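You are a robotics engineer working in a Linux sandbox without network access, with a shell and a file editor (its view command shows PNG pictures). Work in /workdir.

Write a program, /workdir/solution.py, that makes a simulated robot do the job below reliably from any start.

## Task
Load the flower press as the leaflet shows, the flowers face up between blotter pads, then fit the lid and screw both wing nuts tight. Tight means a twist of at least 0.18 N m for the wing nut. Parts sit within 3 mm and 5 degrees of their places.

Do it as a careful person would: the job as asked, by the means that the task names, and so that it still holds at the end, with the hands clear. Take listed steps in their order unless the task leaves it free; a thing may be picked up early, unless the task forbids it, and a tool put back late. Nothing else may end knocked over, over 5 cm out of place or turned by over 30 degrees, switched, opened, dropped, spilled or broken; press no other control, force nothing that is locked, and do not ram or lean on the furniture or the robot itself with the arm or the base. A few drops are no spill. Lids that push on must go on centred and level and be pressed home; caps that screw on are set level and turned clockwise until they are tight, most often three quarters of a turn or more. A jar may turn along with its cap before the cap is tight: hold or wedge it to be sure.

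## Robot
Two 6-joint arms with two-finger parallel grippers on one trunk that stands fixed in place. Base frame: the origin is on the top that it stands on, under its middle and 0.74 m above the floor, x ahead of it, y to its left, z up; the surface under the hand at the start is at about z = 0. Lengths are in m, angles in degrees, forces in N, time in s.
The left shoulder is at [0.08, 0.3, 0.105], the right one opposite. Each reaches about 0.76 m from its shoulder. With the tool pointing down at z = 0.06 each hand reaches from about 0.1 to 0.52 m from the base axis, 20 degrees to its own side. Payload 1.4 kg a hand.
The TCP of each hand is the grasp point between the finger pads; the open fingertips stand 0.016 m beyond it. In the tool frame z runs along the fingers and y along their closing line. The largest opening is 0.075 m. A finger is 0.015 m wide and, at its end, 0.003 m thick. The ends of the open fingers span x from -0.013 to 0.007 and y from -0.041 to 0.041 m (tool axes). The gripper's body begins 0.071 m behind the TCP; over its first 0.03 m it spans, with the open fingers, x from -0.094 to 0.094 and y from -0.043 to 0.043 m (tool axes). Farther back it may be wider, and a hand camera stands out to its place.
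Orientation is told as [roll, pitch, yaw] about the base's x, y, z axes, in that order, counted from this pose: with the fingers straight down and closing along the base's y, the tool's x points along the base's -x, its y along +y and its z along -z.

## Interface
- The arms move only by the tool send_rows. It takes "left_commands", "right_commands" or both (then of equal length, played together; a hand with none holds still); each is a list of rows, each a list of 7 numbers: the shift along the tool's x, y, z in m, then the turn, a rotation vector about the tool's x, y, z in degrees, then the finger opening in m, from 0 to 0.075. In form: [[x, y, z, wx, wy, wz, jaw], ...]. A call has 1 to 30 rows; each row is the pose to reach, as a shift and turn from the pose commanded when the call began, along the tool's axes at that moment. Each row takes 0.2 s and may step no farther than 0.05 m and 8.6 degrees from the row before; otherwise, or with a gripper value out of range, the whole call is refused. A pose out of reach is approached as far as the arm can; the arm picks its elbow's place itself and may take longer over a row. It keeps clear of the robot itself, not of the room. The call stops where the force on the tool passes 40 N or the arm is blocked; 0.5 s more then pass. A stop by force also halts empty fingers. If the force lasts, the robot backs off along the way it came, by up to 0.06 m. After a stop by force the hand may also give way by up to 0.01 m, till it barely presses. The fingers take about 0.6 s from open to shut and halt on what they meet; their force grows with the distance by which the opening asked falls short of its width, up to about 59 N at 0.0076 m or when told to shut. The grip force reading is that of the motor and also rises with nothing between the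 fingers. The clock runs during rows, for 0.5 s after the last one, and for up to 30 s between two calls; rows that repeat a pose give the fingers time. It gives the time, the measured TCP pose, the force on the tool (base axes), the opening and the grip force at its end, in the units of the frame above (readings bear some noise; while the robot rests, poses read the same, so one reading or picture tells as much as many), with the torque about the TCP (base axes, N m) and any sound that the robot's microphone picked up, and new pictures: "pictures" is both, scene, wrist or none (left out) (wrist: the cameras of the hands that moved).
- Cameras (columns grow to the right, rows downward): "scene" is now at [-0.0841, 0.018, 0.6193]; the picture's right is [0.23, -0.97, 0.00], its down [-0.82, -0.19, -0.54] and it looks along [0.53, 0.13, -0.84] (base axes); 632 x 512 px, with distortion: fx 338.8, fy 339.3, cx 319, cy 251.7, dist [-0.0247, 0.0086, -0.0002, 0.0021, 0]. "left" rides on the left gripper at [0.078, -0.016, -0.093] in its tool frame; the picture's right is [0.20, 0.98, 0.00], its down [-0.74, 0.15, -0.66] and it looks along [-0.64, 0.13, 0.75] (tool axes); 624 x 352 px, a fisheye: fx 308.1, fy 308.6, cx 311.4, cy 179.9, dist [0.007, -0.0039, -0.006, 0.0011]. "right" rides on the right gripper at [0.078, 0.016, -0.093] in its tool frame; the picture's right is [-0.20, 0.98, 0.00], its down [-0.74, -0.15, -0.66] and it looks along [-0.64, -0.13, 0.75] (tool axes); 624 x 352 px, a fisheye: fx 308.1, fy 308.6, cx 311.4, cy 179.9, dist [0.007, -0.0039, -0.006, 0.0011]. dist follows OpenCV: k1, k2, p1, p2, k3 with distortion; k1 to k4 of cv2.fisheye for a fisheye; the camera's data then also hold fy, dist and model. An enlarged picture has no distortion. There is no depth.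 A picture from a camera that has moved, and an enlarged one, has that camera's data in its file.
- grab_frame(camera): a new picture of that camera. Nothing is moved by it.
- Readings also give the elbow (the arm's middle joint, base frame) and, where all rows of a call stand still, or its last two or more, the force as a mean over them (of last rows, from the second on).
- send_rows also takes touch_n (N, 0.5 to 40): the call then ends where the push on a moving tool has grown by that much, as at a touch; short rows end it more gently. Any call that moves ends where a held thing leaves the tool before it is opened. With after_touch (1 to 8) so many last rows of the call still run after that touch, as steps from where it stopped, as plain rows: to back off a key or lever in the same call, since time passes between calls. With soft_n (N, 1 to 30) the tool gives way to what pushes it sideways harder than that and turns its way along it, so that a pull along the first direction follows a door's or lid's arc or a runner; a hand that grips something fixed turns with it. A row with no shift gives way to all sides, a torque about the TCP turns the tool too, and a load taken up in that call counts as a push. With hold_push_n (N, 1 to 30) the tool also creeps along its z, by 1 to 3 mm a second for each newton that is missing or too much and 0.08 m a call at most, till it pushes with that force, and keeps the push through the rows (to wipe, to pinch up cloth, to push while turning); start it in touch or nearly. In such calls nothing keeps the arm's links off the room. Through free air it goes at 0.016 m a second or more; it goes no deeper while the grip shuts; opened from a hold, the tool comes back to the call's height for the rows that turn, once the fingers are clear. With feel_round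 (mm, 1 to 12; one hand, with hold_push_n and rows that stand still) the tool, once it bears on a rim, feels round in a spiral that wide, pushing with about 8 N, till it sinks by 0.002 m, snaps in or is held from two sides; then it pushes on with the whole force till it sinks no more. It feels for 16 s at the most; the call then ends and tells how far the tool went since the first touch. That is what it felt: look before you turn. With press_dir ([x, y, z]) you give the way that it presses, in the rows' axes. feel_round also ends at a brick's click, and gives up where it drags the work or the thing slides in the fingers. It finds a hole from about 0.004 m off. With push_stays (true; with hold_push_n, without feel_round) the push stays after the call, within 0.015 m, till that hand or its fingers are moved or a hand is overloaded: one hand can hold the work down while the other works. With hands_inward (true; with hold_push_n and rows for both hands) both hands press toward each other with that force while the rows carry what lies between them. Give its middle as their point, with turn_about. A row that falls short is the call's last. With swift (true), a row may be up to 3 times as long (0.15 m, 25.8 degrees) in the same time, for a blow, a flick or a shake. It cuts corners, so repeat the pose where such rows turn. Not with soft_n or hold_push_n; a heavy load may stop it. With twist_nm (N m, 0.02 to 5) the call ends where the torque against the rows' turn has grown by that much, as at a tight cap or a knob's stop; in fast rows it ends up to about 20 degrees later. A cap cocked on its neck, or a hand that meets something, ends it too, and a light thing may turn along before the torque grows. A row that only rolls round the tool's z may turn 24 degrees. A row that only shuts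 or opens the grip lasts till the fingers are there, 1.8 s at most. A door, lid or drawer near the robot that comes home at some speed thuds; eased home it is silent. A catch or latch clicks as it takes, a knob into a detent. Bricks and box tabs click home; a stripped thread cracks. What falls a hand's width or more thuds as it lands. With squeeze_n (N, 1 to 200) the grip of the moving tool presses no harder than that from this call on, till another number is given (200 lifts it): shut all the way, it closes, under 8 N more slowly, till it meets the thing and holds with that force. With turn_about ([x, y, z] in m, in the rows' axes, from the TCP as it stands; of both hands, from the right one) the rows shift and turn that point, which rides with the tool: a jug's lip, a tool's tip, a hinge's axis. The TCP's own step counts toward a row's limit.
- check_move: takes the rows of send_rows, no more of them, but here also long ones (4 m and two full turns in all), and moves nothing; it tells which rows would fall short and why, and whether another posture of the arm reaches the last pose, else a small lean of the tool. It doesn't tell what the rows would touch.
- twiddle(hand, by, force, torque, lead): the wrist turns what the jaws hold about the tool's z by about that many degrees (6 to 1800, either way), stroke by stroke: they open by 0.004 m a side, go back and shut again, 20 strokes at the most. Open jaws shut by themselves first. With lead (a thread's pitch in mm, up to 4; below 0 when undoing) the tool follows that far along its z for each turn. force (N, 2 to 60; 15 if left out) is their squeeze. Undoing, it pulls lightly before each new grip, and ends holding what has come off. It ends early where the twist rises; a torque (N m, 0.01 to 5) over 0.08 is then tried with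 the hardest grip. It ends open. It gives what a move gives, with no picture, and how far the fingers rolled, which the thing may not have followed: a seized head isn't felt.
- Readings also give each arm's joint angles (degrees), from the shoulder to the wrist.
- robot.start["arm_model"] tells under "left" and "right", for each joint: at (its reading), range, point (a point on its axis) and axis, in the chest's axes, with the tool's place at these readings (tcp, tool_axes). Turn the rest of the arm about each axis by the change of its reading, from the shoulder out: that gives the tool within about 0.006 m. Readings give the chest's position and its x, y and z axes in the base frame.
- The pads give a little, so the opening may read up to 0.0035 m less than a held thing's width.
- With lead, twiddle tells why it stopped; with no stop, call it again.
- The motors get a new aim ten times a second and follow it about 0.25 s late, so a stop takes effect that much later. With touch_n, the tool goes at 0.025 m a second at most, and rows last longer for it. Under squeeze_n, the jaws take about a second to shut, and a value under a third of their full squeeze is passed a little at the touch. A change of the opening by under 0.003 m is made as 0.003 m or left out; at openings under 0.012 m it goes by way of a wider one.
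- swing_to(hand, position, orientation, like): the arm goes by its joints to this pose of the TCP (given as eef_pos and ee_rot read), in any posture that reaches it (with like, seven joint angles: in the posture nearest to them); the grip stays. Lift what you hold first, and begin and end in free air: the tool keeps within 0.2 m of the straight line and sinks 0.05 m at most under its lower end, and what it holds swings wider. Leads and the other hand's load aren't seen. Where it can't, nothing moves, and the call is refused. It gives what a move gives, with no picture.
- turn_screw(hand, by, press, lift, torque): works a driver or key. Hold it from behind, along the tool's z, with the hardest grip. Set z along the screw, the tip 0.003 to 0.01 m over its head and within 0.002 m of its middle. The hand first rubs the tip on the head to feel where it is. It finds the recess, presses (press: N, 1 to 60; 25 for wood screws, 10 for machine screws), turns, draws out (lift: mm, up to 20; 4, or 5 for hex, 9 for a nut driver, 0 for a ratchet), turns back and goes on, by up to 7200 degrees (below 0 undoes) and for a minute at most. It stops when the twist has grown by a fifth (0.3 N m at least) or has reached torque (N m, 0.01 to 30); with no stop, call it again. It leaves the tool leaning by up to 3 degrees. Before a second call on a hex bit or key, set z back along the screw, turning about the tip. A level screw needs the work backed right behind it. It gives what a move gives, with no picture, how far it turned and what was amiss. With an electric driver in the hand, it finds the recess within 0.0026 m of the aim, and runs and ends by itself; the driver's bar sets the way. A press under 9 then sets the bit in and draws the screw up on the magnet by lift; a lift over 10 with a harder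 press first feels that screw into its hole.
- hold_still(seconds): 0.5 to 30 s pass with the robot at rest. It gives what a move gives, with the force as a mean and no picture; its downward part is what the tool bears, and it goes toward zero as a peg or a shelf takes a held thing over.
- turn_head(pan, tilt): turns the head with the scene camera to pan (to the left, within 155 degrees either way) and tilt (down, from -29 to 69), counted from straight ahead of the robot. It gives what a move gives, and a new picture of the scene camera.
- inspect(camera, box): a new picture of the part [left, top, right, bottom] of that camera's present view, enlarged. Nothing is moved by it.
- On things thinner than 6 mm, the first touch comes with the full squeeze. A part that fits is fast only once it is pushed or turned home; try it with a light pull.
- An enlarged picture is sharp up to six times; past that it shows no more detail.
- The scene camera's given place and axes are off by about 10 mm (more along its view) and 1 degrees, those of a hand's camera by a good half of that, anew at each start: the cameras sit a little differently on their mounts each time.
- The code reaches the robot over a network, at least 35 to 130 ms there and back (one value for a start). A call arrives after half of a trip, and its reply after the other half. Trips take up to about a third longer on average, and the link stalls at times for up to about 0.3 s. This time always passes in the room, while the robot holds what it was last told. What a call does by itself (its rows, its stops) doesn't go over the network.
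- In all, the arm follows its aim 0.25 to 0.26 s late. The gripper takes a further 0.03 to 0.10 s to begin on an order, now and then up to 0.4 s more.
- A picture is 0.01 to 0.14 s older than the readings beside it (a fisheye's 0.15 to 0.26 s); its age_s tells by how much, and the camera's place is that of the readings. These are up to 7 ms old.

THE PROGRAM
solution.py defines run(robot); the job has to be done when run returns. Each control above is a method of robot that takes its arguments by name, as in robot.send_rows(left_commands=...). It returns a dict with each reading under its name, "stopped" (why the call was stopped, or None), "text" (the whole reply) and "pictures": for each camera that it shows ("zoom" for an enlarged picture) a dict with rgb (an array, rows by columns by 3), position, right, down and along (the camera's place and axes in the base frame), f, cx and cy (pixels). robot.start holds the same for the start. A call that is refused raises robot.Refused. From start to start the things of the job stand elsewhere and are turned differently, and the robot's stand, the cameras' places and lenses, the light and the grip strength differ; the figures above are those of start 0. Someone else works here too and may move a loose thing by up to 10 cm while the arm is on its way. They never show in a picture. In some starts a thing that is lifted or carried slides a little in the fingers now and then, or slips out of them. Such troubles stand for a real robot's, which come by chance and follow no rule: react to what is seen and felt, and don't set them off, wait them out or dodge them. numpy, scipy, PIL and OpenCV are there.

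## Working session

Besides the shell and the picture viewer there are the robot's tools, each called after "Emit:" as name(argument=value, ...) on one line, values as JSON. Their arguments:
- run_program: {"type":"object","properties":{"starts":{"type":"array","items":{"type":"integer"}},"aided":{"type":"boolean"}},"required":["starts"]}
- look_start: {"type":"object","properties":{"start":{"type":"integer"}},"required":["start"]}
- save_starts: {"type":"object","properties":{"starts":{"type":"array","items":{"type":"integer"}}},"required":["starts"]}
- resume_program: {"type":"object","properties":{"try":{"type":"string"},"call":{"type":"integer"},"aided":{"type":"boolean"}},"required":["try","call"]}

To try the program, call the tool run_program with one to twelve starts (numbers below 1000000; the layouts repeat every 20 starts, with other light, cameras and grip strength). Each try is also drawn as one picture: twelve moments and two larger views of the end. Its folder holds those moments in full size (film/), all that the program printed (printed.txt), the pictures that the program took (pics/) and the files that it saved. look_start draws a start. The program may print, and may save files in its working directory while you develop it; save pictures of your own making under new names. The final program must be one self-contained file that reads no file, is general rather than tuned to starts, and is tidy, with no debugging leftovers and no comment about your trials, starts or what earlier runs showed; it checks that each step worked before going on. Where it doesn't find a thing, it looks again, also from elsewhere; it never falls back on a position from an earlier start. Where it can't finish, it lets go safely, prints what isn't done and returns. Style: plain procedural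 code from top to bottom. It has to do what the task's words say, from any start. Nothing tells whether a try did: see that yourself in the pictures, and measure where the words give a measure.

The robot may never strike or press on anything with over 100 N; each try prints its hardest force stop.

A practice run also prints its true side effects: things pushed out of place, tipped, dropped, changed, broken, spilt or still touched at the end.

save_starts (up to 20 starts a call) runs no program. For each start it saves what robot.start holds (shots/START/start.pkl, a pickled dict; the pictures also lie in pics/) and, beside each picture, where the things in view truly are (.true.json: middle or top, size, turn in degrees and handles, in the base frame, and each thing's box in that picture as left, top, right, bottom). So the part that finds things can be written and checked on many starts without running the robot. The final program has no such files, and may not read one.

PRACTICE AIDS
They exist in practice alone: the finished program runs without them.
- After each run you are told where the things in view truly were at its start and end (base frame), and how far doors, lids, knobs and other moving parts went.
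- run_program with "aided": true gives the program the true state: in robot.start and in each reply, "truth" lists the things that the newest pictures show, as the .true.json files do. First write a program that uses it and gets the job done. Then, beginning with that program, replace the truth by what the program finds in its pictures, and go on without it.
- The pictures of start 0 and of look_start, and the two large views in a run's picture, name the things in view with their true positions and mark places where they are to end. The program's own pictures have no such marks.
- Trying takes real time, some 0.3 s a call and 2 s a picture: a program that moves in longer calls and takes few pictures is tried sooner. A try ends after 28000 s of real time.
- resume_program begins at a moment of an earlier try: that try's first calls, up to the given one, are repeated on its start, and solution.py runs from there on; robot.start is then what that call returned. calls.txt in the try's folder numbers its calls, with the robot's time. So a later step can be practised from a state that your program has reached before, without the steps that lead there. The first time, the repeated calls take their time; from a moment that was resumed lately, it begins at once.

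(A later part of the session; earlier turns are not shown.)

Emit:
run_program(starts=[28,34,33,27,20,21,22,24,25,29,32,37], aided=true)

```text
start 28: the program ran to its end; ended at 2209 s after 845 calls; force stops 0; side effects: press daisy0 broken; picture: runs/035_start28/film.png
truly, at the start (base frame, m): press base middle [0.327, 0.12, 0.052], turned -90.0 degrees; blotter pad middle [0.191, 0.36, 0.019], turned -90.0 degrees; yellow chrysanthemum head middle [0.257, -0.024, 0.013], turned -18.0 degrees; yellow chrysanthemum head middle [0.491, -0.204, 0.009], turned -90.0 degrees; yellow chrysanthemum head middle [0.407, -0.121, 0.013], turned -86.0 degrees; blotter pad middle [0.275, 0.36, 0.019], turned -90.0 degrees; purple aster head middle [0.478, -0.141, 0.013], turned -85.0 degrees; purple aster head middle [0.317, -0.045, 0.013], turned 8.0 degrees; purple aster head middle [0.403, -0.241, 0.009], turned 8.0 degrees; blotter pad middle [0.359, 0.36, 0.019], turned -90.0 degrees; pink daisy head middle [0.375, -0.183, 0.013], turned -76.0 degrees; pink daisy head middle [0.322, -0.117, 0.013], turned 149.0 degrees; pink daisy head middle [0.402, -0.049, 0.013], turned -164.0 degrees; blotter pad middle [0.443, 0.36, 0.019], turned -90.0 degrees; press lid middle [0.439, 0.12, 0.014], turned -90.0 degrees; wing nut middle [0.217, 0.17, 0.017], turned -110.0 degrees
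truly, at the end (base frame, m): press base middle [0.322, 0.11, 0.052], turned -93.0 degrees; blotter pad middle [0.323, 0.111, 0.071], turned 87.0 degrees; yellow chrysanthemum head middle [0.324, 0.158, 0.034], turned -57.0 degrees; yellow chrysanthemum head middle [0.319, 0.063, 0.034], turned 20.0 degrees; blotter pad middle [0.322, 0.11, 0.056], turned -93.0 degrees; purple aster head middle [0.32, 0.061, 0.049], turned 73.0 degrees; purple aster head middle [0.325, 0.157, 0.049], turned -78.0 degrees; blotter pad middle [0.322, 0.109, 0.042], turned -93.0 degrees; pink daisy head middle [0.323, 0.111, 0.064], turned 118.0 degrees; blotter pad middle [0.322, 0.109, 0.027], turned -93.0 degrees; press lid middle [0.323, 0.111, 0.08], turned -93.0 degrees; wing nut middle [0.317, 0.027, 0.095], turned -31.0 degrees; wing nut middle [0.326, 0.193, 0.095], turned -173.0 degrees; yellow t-shirt middle [0.279, -0.373, 0.032], its own corners (two of the hem, then the upper outer ends) [[0.275, -0.294, 0.001], [0.283, -0.366, 0.001], [0.181, -0.422, 0.001], [0.356, -0.318, 0.001]], the middle of its top edge [0.257, -0.457, 0.005], 20% lying open; press board middle [0.317, 0.12, 0.008], turned -90.0 degrees
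The press is loaded and both wing nuts are tight.

start 34: the program ran to its end; ended at 2074 s after 783 calls; force stops 0; side effects: none; picture: runs/035_start34/film.png
truly, at the start (base frame, m): press base middle [0.327, 0.12, 0.052], turned -90.0 degrees; blotter pad middle [0.191, 0.36, 0.019], turned -90.0 degrees; yellow chrysanthemum head middle [0.232, -0.041, 0.013], turned -180.0 degrees; yellow chrysanthemum head middle [0.344, -0.216, 0.013], turned 115.0 degrees; yellow chrysanthemum head middle [0.473, -0.147, 0.013], turned 6.0 degrees; blotter pad middle [0.275, 0.36, 0.019], turned -90.0 degrees; purple aster head middle [0.217, -0.092, 0.013], turned -1.0 degrees; purple aster head middle [0.309, -0.026, 0.013], turned 169.0 degrees; purple aster head middle [0.47, -0.229, 0.013], turned 130.0 degrees; blotter pad middle [0.359, 0.36, 0.019], turned -90.0 degrees; pink daisy head middle [0.216, -0.174, 0.013], turned 96.0 degrees; pink daisy head middle [0.394, -0.139, 0.013], turned 25.0 degrees; pink daisy head middle [0.43, -0.043, 0.013], turned 22.0 degrees; blotter pad middle [0.443, 0.36, 0.019], turned -90.0 degrees; press lid middle [0.439, 0.12, 0.014], turned -90.0 degrees; wing nut middle [0.217, 0.17, 0.017], turned -110.0 degrees
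truly, at the end (base frame, m): press base middle [0.33, 0.122, 0.052], turned -96.0 degrees; blotter pad middle [0.329, 0.121, 0.071], turned 84.0 degrees; yellow chrysanthemum head middle [0.331, 0.123, 0.034], turned 67.0 degrees; blotter pad middle [0.33, 0.122, 0.056], turned -95.0 degrees; purple aster head middle [0.334, 0.169, 0.049], turned 128.0 degrees; blotter pad middle [0.329, 0.121, 0.042], turned -96.0 degrees; pink daisy head middle [0.329, 0.123, 0.064], turned -13.0 degrees; blotter pad middle [0.331, 0.122, 0.027], turned -96.0 degrees; press lid middle [0.329, 0.122, 0.08], turned -96.0 degrees; wing nut middle [0.322, 0.039, 0.095], turned 28.0 degrees; wing nut middle [0.338, 0.205, 0.095], turned -126.0 degrees; yellow t-shirt middle [0.279, -0.373, 0.032], its own corners (two of the hem, then the upper outer ends) [[0.275, -0.294, 0.001], [0.283, -0.366, 0.001], [0.181, -0.422, 0.001], [0.356, -0.318, 0.001]], the middle of its top edge [0.257, -0.457, 0.005], 20% lying open; press board middle [0.317, 0.12, 0.008], turned -90.0 degrees
The press is loaded and both wing nuts are tight.

start 33: the program ran to its end; ended at 1938 s after 737 calls; force stops 0; side effects: none; picture: runs/035_start33/film.png
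truly, at the start (base frame, m): press base middle [0.327, 0.12, 0.052], turned -90.0 degrees; blotter pad middle [0.191, 0.36, 0.019], turned -90.0 degrees; yellow chrysanthemum head middle [0.213, -0.008, 0.013], turned -34.0 degrees; yellow chrysanthemum head middle [0.35, -0.204, 0.013], turned -107.0 degrees; yellow chrysanthemum head middle [0.274, -0.211, 0.013], turned 12.0 degrees; blotter pad middle [0.275, 0.36, 0.019], turned -90.0 degrees; purple aster head middle [0.237, -0.113, 0.013], turned -39.0 degrees; purple aster head middle [0.317, -0.045, 0.013], turned 8.0 degrees; purple aster head middle [0.489, -0.123, 0.01], turned -172.0 degrees; blotter pad middle [0.359, 0.36, 0.019], turned -90.0 degrees; pink daisy head middle [0.21, -0.234, 0.011], turned -92.0 degrees; pink daisy head middle [0.339, -0.132, 0.013], turned -120.0 degrees; pink daisy head middle [0.404, -0.028, 0.013], turned -74.0 degrees; blotter pad middle [0.443, 0.36, 0.019], turned -90.0 degrees; press lid middle [0.439, 0.12, 0.014], turned -90.0 degrees; wing nut middle [0.217, 0.17, 0.017], turned -110.0 degrees
truly, at the end (base frame, m): press base middle [0.323, 0.117, 0.052], turned -94.0 degrees; blotter pad middle [0.324, 0.117, 0.071], turned 86.0 degrees; blotter pad middle [0.323, 0.116, 0.056], turned -95.0 degrees; purple aster head middle [0.327, 0.165, 0.049], turned -99.0 degrees; purple aster head middle [0.323, 0.117, 0.049], turned -139.0 degrees; blotter pad middle [0.323, 0.117, 0.042], turned -94.0 degrees; pink daisy head middle [0.327, 0.164, 0.064], turned -138.0 degrees; blotter pad middle [0.323, 0.117, 0.027], turned -94.0 degrees; press lid middle [0.324, 0.117, 0.08], turned -94.0 degrees; wing nut middle [0.317, 0.034, 0.095], turned -148.0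 degrees; wing nut middle [0.329, 0.199, 0.095], turned 54.0 degrees; yellow t-shirt middle [0.279, -0.373, 0.032], its own corners (two of the hem, then the upper outer ends) [[0.275, -0.294, 0.001], [0.283, -0.366, 0.001], [0.181, -0.422, 0.001], [0.356, -0.318, 0.001]], the middle of its top edge [0.257, -0.457, 0.005], 20% lying open; press board middle [0.317, 0.12, 0.008], turned -90.0 degrees
The press is loaded and both wing nuts are tight.

start 27: the program ran to its end; ended at 2165 s after 887 calls; force stops 0; side effects: none; picture: runs/035_start27/film.png
truly, at the start (base frame, m): press base middle [0.335, 0.102, 0.052], turned -91.0 degrees; blotter pad middle [0.191, 0.36, 0.019], turned -90.0 degrees; yellow chrysanthemum head middle [0.163, 0.003, 0.013], turned 13.0 degrees; yellow chrysanthemum head middle [0.293, -0.242, 0.009], turned -174.0 degrees; yellow chrysanthemum head middle [0.457, -0.132, 0.013], turned 89.0 degrees; blotter pad middle [0.275, 0.36, 0.019], turned -90.0 degrees; purple aster head middle [0.358, -0.241, 0.009], turned 91.0 degrees; purple aster head middle [0.317, -0.045, 0.013], turned 8.0 degrees; purple aster head middle [0.473, -0.189, 0.013], turned 156.0 degrees; blotter pad middle [0.359, 0.36, 0.019], turned -90.0 degrees; pink daisy head middle [0.255, -0.053, 0.013], turned -22.0 degrees; pink daisy head middle [0.289, -0.118, 0.013], turned -136.0 degrees; pink daisy head middle [0.448, -0.058, 0.013], turned -28.0 degrees; blotter pad middle [0.443, 0.36, 0.019], turned -90.0 degrees; press lid middle [0.439, 0.12, 0.014], turned -90.0 degrees; wing nut middle [0.204, 0.154, 0.017], turned 84.0 degrees
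truly, at the end (base frame, m): press base middle [0.339, 0.107, 0.052], turned -91.0 degrees; blotter pad middle [0.337, 0.105, 0.071], turned 89.0 degrees; yellow chrysanthemum head middle [0.338, 0.154, 0.034], turned -8.0 degrees; yellow chrysanthemum head middle [0.338, 0.058, 0.034], turned 42.0 degrees; blotter pad middle [0.338, 0.105, 0.056], turned -91.0 degrees; purple aster head middle [0.339, 0.154, 0.049], turned -77.0 degrees; purple aster head middle [0.338, 0.106, 0.049], turned -136.0 degrees; blotter pad middle [0.339, 0.105, 0.042], turned -91.0 degrees; pink daisy head middle [0.338, 0.152, 0.064], turned -46.0 degrees; pink daisy head middle [0.337, 0.107, 0.064], turned -75.0 degrees; blotter pad middle [0.339, 0.105, 0.027], turned -91.0 degrees; press lid middle [0.338, 0.106, 0.08], turned -91.0 degrees; wing nut middle [0.338, 0.024, 0.095], turned 171.0 degrees; wing nut middle [0.34, 0.19, 0.095], turned -166.0 degrees; yellow t-shirt middle [0.279, -0.373, 0.032], its own corners (two of the hem, then the upper outer ends) [[0.275, -0.294, 0.001], [0.283, -0.366, 0.001], [0.181, -0.422, 0.001], [0.356, -0.318, 0.001]], the middle of its top edge [0.257, -0.457, 0.005], 20% lying open; press board middle [0.317, 0.12, 0.008], turned -90.0 degrees
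The press is loaded and both wing nuts are tight.

start 20: the program ran to its end; ended at 1982 s after 782 calls; force stops 0; side effects: none; picture: runs/035_start20/film.png
truly, at the start (base frame, m): press base middle [0.327, 0.12, 0.052], turned -90.0 degrees; blotter pad middle [0.191, 0.36, 0.019], turned -90.0 degrees; yellow chrysanthemum head middle [0.218, -0.026, 0.013], turned 138.0 degrees; yellow chrysanthemum head middle [0.493, -0.238, 0.008], turned -89.0 degrees; yellow chrysanthemum head middle [0.149, 0.006, 0.011], turned -134.0 degrees; blotter pad middle [0.275, 0.36, 0.019], turned -90.0 degrees; purple aster head middle [0.377, -0.24, 0.009], turned 158.0 degrees; purple aster head middle [0.335, -0.025, 0.013], turned -74.0 degrees; purple aster head middle [0.478, -0.151, 0.013], turned -167.0 degrees; blotter pad middle [0.359, 0.36, 0.019], turned -90.0 degrees; pink daisy head middle [0.385, -0.174, 0.013], turned -83.0 degrees; pink daisy head middle [0.322, -0.117, 0.013], turned 149.0 degrees; pink daisy head middle [0.418, -0.074, 0.013], turned 89.0 degrees; blotter pad middle [0.443, 0.36, 0.019], turned -90.0 degrees; press lid middle [0.439, 0.12, 0.014], turned -90.0 degrees; wing nut middle [0.219, 0.153, 0.017], turned -133.0 degrees
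truly, at the end (base frame, m): press base middle [0.307, 0.118, 0.052], turned -92.0 degrees; blotter pad middle [0.306, 0.119, 0.071], turned 88.0 degrees; blotter pad middle [0.308, 0.118, 0.057], turned -92.0 degrees; purple aster head middle [0.309, 0.166, 0.049], turned -18.0 degrees; purple aster head middle [0.305, 0.071, 0.049], turned -84.0 degrees; blotter pad middle [0.306, 0.118, 0.042], turned -92.0 degrees; pink daisy head middle [0.305, 0.07, 0.064], turned 96.0 degrees; blotter pad middle [0.307, 0.119, 0.027], turned -92.0 degrees; press lid middle [0.307, 0.118, 0.08], turned -92.0 degrees; wing nut middle [0.304, 0.035, 0.095], turned -158.0 degrees; wing nut middle [0.31, 0.201, 0.095], turned 52.0 degrees; yellow t-shirt middle [0.279, -0.373, 0.032], its own corners (two of the hem, then the upper outer ends) [[0.275, -0.294, 0.001], [0.283, -0.366, 0.001], [0.181, -0.422, 0.001], [0.356, -0.318, 0.001]], the middle of its top edge [0.257, -0.457, 0.005], 20% lying open; press board middle [0.317, 0.12, 0.008], turned -90.0 degrees
The press is loaded and both wing nuts are tight.

start 21: the program ran to its end; ended at 1868 s after 705 calls; force stops 0; side effects: press daisy0 broken; picture: runs/035_start21/film.png
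truly, at the start (base frame, m): press base middle [0.327, 0.12, 0.052], turned -90.0 degrees; blotter pad middle [0.191, 0.36, 0.019], turned -90.0 degrees; yellow chrysanthemum head middle [0.171, -0.018, 0.013], turned 105.0 degrees; yellow chrysanthemum head middle [0.351, -0.228, 0.013], turned -131.0 degrees; yellow chrysanthemum head middle [0.461, -0.218, 0.013], turned -117.0 degrees; blotter pad middle [0.275, 0.36, 0.019], turned -90.0 degrees; purple aster head middle [0.237, -0.085, 0.013], turned 79.0 degrees; purple aster head middle [0.317, -0.045, 0.013], turned 8.0 degrees; purple aster head middle [0.489, -0.131, 0.01], turned 128.0 degrees; blotter pad middle [0.359, 0.36, 0.019], turned -90.0 degrees; pink daisy head middle [0.245, -0.239, 0.009], turned -63.0 degrees; pink daisy head middle [0.42, -0.13, 0.013], turned -77.0 degrees; pink daisy head middle [0.444, -0.057, 0.013], turned -151.0 degrees; blotter pad middle [0.443, 0.36, 0.019], turned -90.0 degrees; press lid middle [0.439, 0.12, 0.014], turned -90.0 degrees; wing nut middle [0.217, 0.17, 0.017], turned -110.0 degrees
truly, at the end (base frame, m): press base middle [0.326, 0.125, 0.052], turned -97.0 degrees; blotter pad middle [0.327, 0.125, 0.071], turned 83.0 degrees; blotter pad middle [0.327, 0.126, 0.056], turned -97.0 degrees; purple aster head middle [0.321, 0.077, 0.049], turned -35.0 degrees; purple aster head middle [0.326, 0.124, 0.049], turned 166.0 degrees; blotter pad middle [0.326, 0.124, 0.042], turned -97.0 degrees; pink daisy head middle [0.322, 0.077, 0.063], turned -61.0 degrees; pink daisy head middle [0.334, 0.173, 0.064], turned 129.0 degrees; blotter pad middle [0.325, 0.126, 0.027], turned -97.0 degrees; press lid middle [0.327, 0.124, 0.08], turned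 -97.0 degrees; wing nut middle [0.316, 0.043, 0.095], turned -153.0 degrees; wing nut middle [0.335, 0.208, 0.095], turned 52.0 degrees; yellow t-shirt middle [0.279, -0.373, 0.032], its own corners (two of the hem, then the upper outer ends) [[0.275, -0.294, 0.001], [0.283, -0.366, 0.001], [0.181, -0.422, 0.001], [0.356, -0.318, 0.001]], the middle of its top edge [0.257, -0.457, 0.005], 20% lying open; press board middle [0.317, 0.12, 0.008], turned -90.0 degrees
The press is loaded and both wing nuts are tight.

start 22: the program ran to its end; ended at 1922 s after 740 calls; force stops 0; side effects: press aster2 broken; picture: runs/035_start22/film.png
truly, at the start (base frame, m): press base middle [0.327, 0.17, 0.052], turned -90.0 degrees; blotter pad middle [0.191, 0.41, 0.019], turned -90.0 degrees; yellow chrysanthemum head middle [0.225, 0.047, 0.013], turned -100.0 degrees; yellow chrysanthemum head middle [0.356, -0.056, 0.013], turned 83.0 degrees; yellow chrysanthemum head middle [0.48, -0.184, 0.011], turned -98.0 degrees; blotter pad middle [0.275, 0.41, 0.019], turned -90.0 degrees; purple aster head middle [0.237, -0.063, 0.013], turned -39.0 degrees; purple aster head middle [0.317, 0.005, 0.013], turned 8.0 degrees; purple aster head middle [0.478, -0.1, 0.013], turned -78.0 degrees; blotter pad middle [0.359, 0.41, 0.019], turned -90.0 degrees; pink daisy head middle [0.242, -0.135, 0.013], turned 102.0 degrees; pink daisy head middle [0.411, -0.093, 0.013], turned -173.0 degrees; pink daisy head middle [0.448, -0.013, 0.013], turned 7.0 degrees; blotter pad middle [0.443, 0.41, 0.019], turned -90.0 degrees; press lid middle [0.439, 0.17, 0.014], turned -90.0 degrees; wing nut middle [0.217, 0.238, 0.017], turned -114.0 degrees
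truly, at the end (base frame, m): press base middle [0.32, 0.174, 0.052], turned -93.0 degrees; blotter pad middle [0.322, 0.175, 0.071], turned -93.0 degrees; yellow chrysanthemum head middle [0.322, 0.222, 0.034], turned -137.0 degrees; yellow chrysanthemum head middle [0.317, 0.126, 0.034], turned 149.0 degrees; blotter pad middle [0.322, 0.173, 0.056], turned -93.0 degrees; purple aster head middle [0.323, 0.223, 0.049], turned -47.0 degrees; purple aster head middle [0.319, 0.175, 0.049], turned 6.0 degrees; blotter pad middle [0.32, 0.174, 0.042], turned -93.0 degrees; pink daisy head middle [0.322, 0.174, 0.064], turned 174.0 degrees; pink daisy head middle [0.319, 0.125, 0.064], turned -105.0 degrees; blotter pad middle [0.319, 0.174, 0.027], turned -93.0 degrees; press lid middle [0.322, 0.175, 0.08], turned -93.0 degrees; wing nut middle [0.316, 0.091, 0.094], turned -14.0 degrees; wing nut middle [0.325, 0.257, 0.095], turned 60.0 degrees; yellow t-shirt middle [0.279, -0.323, 0.032], its own corners (two of the hem, then the upper outer ends) [[0.275, -0.244, 0.001], [0.283, -0.316, 0.001], [0.181, -0.372, 0.001], [0.356, -0.268, 0.001]], the middle of its top edge [0.257, -0.407, 0.005], 20% lying open; press board middle [0.317, 0.17, 0.008], turned -90.0 degrees
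The press is loaded and both wing nuts are tight.

start 24: the program ran to its end; ended at 2194 s after 885 calls; force stops 0; side effects: none; picture: runs/035_start24/film.png
truly, at the start (base frame, m): press base middle [0.327, 0.12, 0.052], turned -90.0 degrees; blotter pad middle [0.191, 0.36, 0.019], turned -90.0 degrees; yellow chrysanthemum head middle [0.233, 0.011, 0.013], turned 111.0 degrees; yellow chrysanthemum head middle [0.483, -0.236, 0.01], turned 53.0 degrees; yellow chrysanthemum head middle [0.222, -0.244, 0.008], turned 94.0 degrees; blotter pad middle [0.275, 0.36, 0.019], turned -90.0 degrees; purple aster head middle [0.382, -0.122, 0.013], turned -84.0 degrees; purple aster head middle [0.331, -0.051, 0.013], turned 22.0 degrees; purple aster head middle [0.462, -0.129, 0.013], turned -89.0 degrees; blotter pad middle [0.359, 0.36, 0.019], turned -90.0 degrees; pink daisy head middle [0.406, -0.199, 0.013], turned 93.0 degrees; pink daisy head middle [0.159, -0.02, 0.013], turned -77.0 degrees; pink daisy head middle [0.402, -0.049, 0.013], turned -164.0 degrees; blotter pad middle [0.443, 0.36, 0.019], turned -90.0 degrees; press lid middle [0.424, 0.115, 0.014], turned 83.0 degrees; wing nut middle [0.217, 0.17, 0.017], turned -110.0 degrees
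truly, at the end (base frame, m): press base middle [0.325, 0.133, 0.052], turned -88.0 degrees; blotter pad middle [0.325, 0.134, 0.071], turned 92.0 degrees; yellow chrysanthemum head middle [0.323, 0.183, 0.034], turned 84.0 degrees; blotter pad middle [0.326, 0.134, 0.056], turned -89.0 degrees; purple aster head middle [0.327, 0.086, 0.049], turned -71.0 degrees; purple aster head middle [0.323, 0.18, 0.049], turned -12.0 degrees; purple aster head middle [0.325, 0.133, 0.049], turned -132.0 degrees; blotter pad middle [0.324, 0.132, 0.042], turned -88.0 degrees; pink daisy head middle [0.328, 0.086, 0.064], turned -103.0 degrees; blotter pad middle [0.324, 0.134, 0.027], turned -88.0 degrees; press lid middle [0.327, 0.132, 0.08], turned -88.0 degrees; wing nut middle [0.328, 0.05, 0.095], turned -62.0 degrees; wing nut middle [0.322, 0.216, 0.095], turned 71.0 degrees; yellow t-shirt middle [0.279, -0.373, 0.032], its own corners (two of the hem, then the upper outer ends) [[0.275, -0.294, 0.001], [0.283, -0.366, 0.001], [0.181, -0.422, 0.001], [0.356, -0.318, 0.001]], the middle of its top edge [0.257, -0.457, 0.005], 20% lying open; press board middle [0.317, 0.12, 0.008], turned -90.0 degrees
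Stopped: the nut is not where it was. Not done: the last check.

start 25: the program ran to its end; ended at 2067 s after 799 calls; force stops 0; side effects: none; picture: runs/035_start25/film.png
truly, at the start (base frame, m): press base middle [0.327, 0.12, 0.052], turned -90.0 degrees; blotter pad middle [0.191, 0.36, 0.019], turned -90.0 degrees; yellow chrysanthemum head middle [0.207, -0.013, 0.013], turned 153.0 degrees; yellow chrysanthemum head middle [0.315, -0.228, 0.013], turned 42.0 degrees; yellow chrysanthemum head middle [0.407, -0.121, 0.013], turned -86.0 degrees; blotter pad middle [0.275, 0.36, 0.019], turned -90.0 degrees; purple aster head middle [0.226, -0.082, 0.013], turned -26.0 degrees; purple aster head middle [0.341, -0.021, 0.013], turned -173.0 degrees; purple aster head middle [0.441, -0.186, 0.013], turned 156.0 degrees; blotter pad middle [0.359, 0.36, 0.019], turned -90.0 degrees; pink daisy head middle [0.243, -0.155, 0.013], turned -173.0 degrees; pink daisy head middle [0.293, -0.095, 0.013], turned 102.0 degrees; pink daisy head middle [0.402, -0.049, 0.013], turned -164.0 degrees; blotter pad middle [0.443, 0.36, 0.019], turned -90.0 degrees; press lid middle [0.439, 0.12, 0.014], turned -90.0 degrees; wing nut middle [0.231, 0.183, 0.017], turned -154.0 degrees
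truly, at the end (base frame, m): press base middle [0.322, 0.122, 0.052], turned -92.0 degrees; blotter pad middle [0.323, 0.122, 0.071], turned 88.0 degrees; yellow chrysanthemum head middle [0.324, 0.171, 0.034], turned 103.0 degrees; yellow chrysanthemum head middle [0.319, 0.076, 0.034], turned -84.0 degrees; blotter pad middle [0.323, 0.121, 0.056], turned -92.0 degrees; purple aster head middle [0.321, 0.073, 0.049], turned -138.0 degrees; blotter pad middle [0.323, 0.121, 0.042], turned -92.0 degrees; pink daisy head middle [0.33, 0.122, 0.064], turned -178.0 degrees; blotter pad middle [0.321, 0.123, 0.027], turned -92.0 degrees; press lid middle [0.324, 0.122, 0.08], turned -92.0 degrees; wing nut middle [0.319, 0.039, 0.095], turned 32.0 degrees; wing nut middle [0.325, 0.205, 0.095], turned -124.0 degrees; yellow t-shirt middle [0.279, -0.373, 0.032], its own corners (two of the hem, then the upper outer ends) [[0.275, -0.294, 0.001], [0.283, -0.366, 0.001], [0.181, -0.422, 0.001], [0.356, -0.318, 0.001]], the middle of its top edge [0.257, -0.457, 0.005], 20% lying open; press board middle [0.317, 0.12, 0.008], turned -90.0 degrees
The press is loaded and both wing nuts are tight.

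start 29: the program ran to its end; ended at 2025 s after 771 calls; force stops 0; side effects: none; picture: runs/035_start29/film.png
truly, at the start (base frame, m): press base middle [0.327, 0.12, 0.052], turned -90.0 degrees; blotter pad middle [0.191, 0.36, 0.019], turned -90.0 degrees; yellow chrysanthemum head middle [0.174, -0.027, 0.013], turned 129.0 degrees; yellow chrysanthemum head middle [0.322, -0.236, 0.01], turned -54.0 degrees; yellow chrysanthemum head middle [0.49, -0.181, 0.01], turned -122.0 degrees; blotter pad middle [0.275, 0.36, 0.019], turned -90.0 degrees; purple aster head middle [0.237, -0.113, 0.013], turned -39.0 degrees; purple aster head middle [0.337, -0.042, 0.013], turned 154.0 degrees; purple aster head middle [0.392, -0.239, 0.009], turned -180.0 degrees; blotter pad middle [0.359, 0.36, 0.019], turned -90.0 degrees; pink daisy head middle [0.212, -0.183, 0.013], turned -173.0 degrees; pink daisy head middle [0.353, -0.111, 0.013], turned -175.0 degrees; pink daisy head middle [0.45, -0.054, 0.013], turned 172.0 degrees; blotter pad middle [0.443, 0.36, 0.019], turned -90.0 degrees; press lid middle [0.439, 0.12, 0.014], turned -90.0 degrees; wing nut middle [0.217, 0.17, 0.017], turned -110.0 degrees
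truly, at the end (base frame, m): press base middle [0.332, 0.121, 0.052], turned -91.0 degrees; blotter pad middle [0.331, 0.122, 0.071], turned 89.0 degrees; blotter pad middle [0.332, 0.122, 0.056], turned -92.0 degrees; purple aster head middle [0.334, 0.171, 0.049], turned 93.0 degrees; blotter pad middle [0.331, 0.122, 0.042], turned -91.0 degrees; pink daisy head middle [0.333, 0.17, 0.064], turned -156.0 degrees; pink daisy head middle [0.33, 0.122, 0.064], turned 73.0 degrees; blotter pad middle [0.333, 0.121, 0.027], turned -91.0 degrees; press lid middle [0.331, 0.12, 0.08], turned -91.0 degrees; wing nut middle [0.331, 0.039, 0.095], turned 26.0 degrees; wing nut middle [0.334, 0.204, 0.095], turned -173.0 degrees; yellow t-shirt middle [0.279, -0.373, 0.032], its own corners (two of the hem, then the upper outer ends) [[0.275, -0.294, 0.001], [0.283, -0.366, 0.001], [0.181, -0.422, 0.001], [0.356, -0.318, 0.001]], the middle of its top edge [0.257, -0.457, 0.005], 20% lying open; press board middle [0.317, 0.12, 0.008], turned -90.0 degrees
The press is loaded and both wing nuts are tight.

start 32: the program ran to its end; ended at 1944 s after 750 calls; force stops 0; side effects: press aster0 broken; picture: runs/035_start32/film.png
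truly, at the start (base frame, m): press base middle [0.327, 0.12, 0.052], turned -90.0 degrees; blotter pad middle [0.191, 0.36, 0.019], turned -90.0 degrees; yellow chrysanthemum head middle [0.246, -0.176, 0.013], turned 6.0 degrees; yellow chrysanthemum head middle [0.261, -0.044, 0.013], turned 20.0 degrees; yellow chrysanthemum head middle [0.136, -0.001, 0.008], turned 104.0 degrees; blotter pad middle [0.275, 0.36, 0.019], turned -90.0 degrees; purple aster head middle [0.393, -0.211, 0.013], turned -81.0 degrees; purple aster head middle [0.323, -0.026, 0.013], turned -176.0 degrees; purple aster head middle [0.227, -0.237, 0.01], turned 100.0 degrees; blotter pad middle [0.359, 0.36, 0.019], turned -90.0 degrees; pink daisy head middle [0.439, -0.115, 0.013], turned 133.0 degrees; pink daisy head middle [0.213, -0.115, 0.013], turned -40.0 degrees; pink daisy head middle [0.444, -0.034, 0.013], turned -130.0 degrees; blotter pad middle [0.443, 0.36, 0.019], turned -90.0 degrees; press lid middle [0.439, 0.12, 0.014], turned -90.0 degrees; wing nut middle [0.217, 0.17, 0.017], turned -110.0 degrees
truly, at the end (base frame, m): press base middle [0.324, 0.126, 0.052], turned -94.0 degrees; blotter pad middle [0.326, 0.125, 0.071], turned 86.0 degrees; yellow chrysanthemum head middle [0.329, 0.175, 0.034], turned -20.0 degrees; blotter pad middle [0.325, 0.126, 0.057], turned -94.0 degrees; purple aster head middle [0.329, 0.173, 0.049], turned 126.0 degrees; blotter pad middle [0.325, 0.126, 0.042], turned -94.0 degrees; pink daisy head middle [0.326, 0.125, 0.064], turned 96.0 degrees; pink daisy head middle [0.322, 0.078, 0.064], turned 162.0 degrees; blotter pad middle [0.324, 0.126, 0.027], turned -94.0 degrees; press lid middle [0.325, 0.127, 0.08],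 turned -94.0 degrees; wing nut middle [0.319, 0.043, 0.095], turned 31.0 degrees; wing nut middle [0.33, 0.209, 0.095], turned 56.0 degrees; yellow t-shirt middle [0.279, -0.373, 0.032], its own corners (two of the hem, then the upper outer ends) [[0.275, -0.294, 0.001], [0.283, -0.366, 0.001], [0.181, -0.422, 0.001], [0.356, -0.318, 0.001]], the middle of its top edge [0.257, -0.457, 0.005], 20% lying open; press board middle [0.317, 0.12, 0.008], turned -90.0 degrees
The press is loaded and both wing nuts are tight.

start 37: the program ran to its end; ended at 1894 s after 748 calls; force stops 0; side effects: none; picture: runs/035_start37/film.png
truly, at the start (base frame, m): press base middle [0.327, 0.12, 0.052], turned -90.0 degrees; blotter pad middle [0.191, 0.36, 0.019], turned -90.0 degrees; yellow chrysanthemum head middle [0.232, -0.041, 0.013], turned -180.0 degrees; yellow chrysanthemum head middle [0.327, -0.189, 0.013], turned -133.0 degrees; yellow chrysanthemum head middle [0.464, -0.129, 0.013], turned -159.0 degrees; blotter pad middle [0.275, 0.36, 0.019], turned -90.0 degrees; purple aster head middle [0.174, -0.016, 0.013], turned 99.0 degrees; purple aster head middle [0.339, -0.044, 0.013], turned -123.0 degrees; purple aster head middle [0.463, -0.224, 0.013], turned 21.0 degrees; blotter pad middle [0.359, 0.36, 0.019], turned -90.0 degrees; pink daisy head middle [0.205, -0.156, 0.013], turned 123.0 degrees; pink daisy head middle [0.322, -0.117, 0.013], turned 149.0 degrees; pink daisy head middle [0.452, -0.032, 0.013], turned -67.0 degrees; blotter pad middle [0.443, 0.36, 0.019], turned -90.0 degrees; press lid middle [0.426, 0.118, 0.014], turned -91.0 degrees; wing nut middle [0.217, 0.17, 0.017], turned -110.0 degrees
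truly, at the end (base frame, m): press base middle [0.327, 0.12, 0.052], turned -94.0 degrees; blotter pad middle [0.326, 0.119, 0.071], turned 87.0 degrees; yellow chrysanthemum head middle [0.329, 0.168, 0.034], turned 152.0 degrees; yellow chrysanthemum head middle [0.325, 0.121, 0.034], turned 133.0 degrees; blotter pad middle [0.326, 0.12, 0.057], turned -93.0 degrees; purple aster head middle [0.324, 0.072, 0.049], turned 160.0 degrees; blotter pad middle [0.327, 0.119, 0.042], turned -93.0 degrees; pink daisy head middle [0.327, 0.121, 0.064], turned -158.0 degrees; blotter pad middle [0.326, 0.121, 0.027], turned -93.0 degrees; press lid middle [0.327, 0.12, 0.08], turned -93.0 degrees; wing nut middle [0.322, 0.037, 0.095], turned 28.0 degrees; wing nut middle [0.332, 0.203, 0.095], turned 54.0 degrees; yellow t-shirt middle [0.28, -0.372, 0.03], its own corners (two of the hem, then the upper outer ends) [[0.275, -0.294, 0.001], [0.283, -0.366, 0.001], [0.181, -0.422, 0.001], [0.356, -0.318, 0.001]], the middle of its top edge [0.257, -0.457, 0.005], 20% lying open; press board middle [0.317, 0.12, 0.008], turned -90.0 degrees
The press is loaded and both wing nuts are tight.
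```

```bash
cd /workdir; ls; ls runs | tail -20; wc -l src/*
```

```text
__pycache__
build.sh
core.py
dev.py
devrun.py
dv.py
final.py
fit0.py
kin.py
lint.py
mkdev.sh
mont.py
pics
plot.py
runs
shots
show.py
solution.py
src
start0
strip.py
tmp
034_start15
034_start16
034_start18
034_start19
034_start3
034_start6
034_start7
034_start8
035_start20
035_start21
035_start22
035_start24
035_start25
035_start27
035_start28
035_start29
035_start32
035_start33
035_start34
035_start37
    56 src/00_head.py
    80 src/10_geom.py
   353 src/20_arm.py
   138 src/30_cam.py
   158 src/40_edges.py
   190 src/45_small.py
   215 src/50_calib.py
   268 src/55_bench.py
   233 src/60_slabs.py
   206 src/70_flowers.py
   356 src/80_nuts.py
    64 src/90_run.py
  2317 total
```

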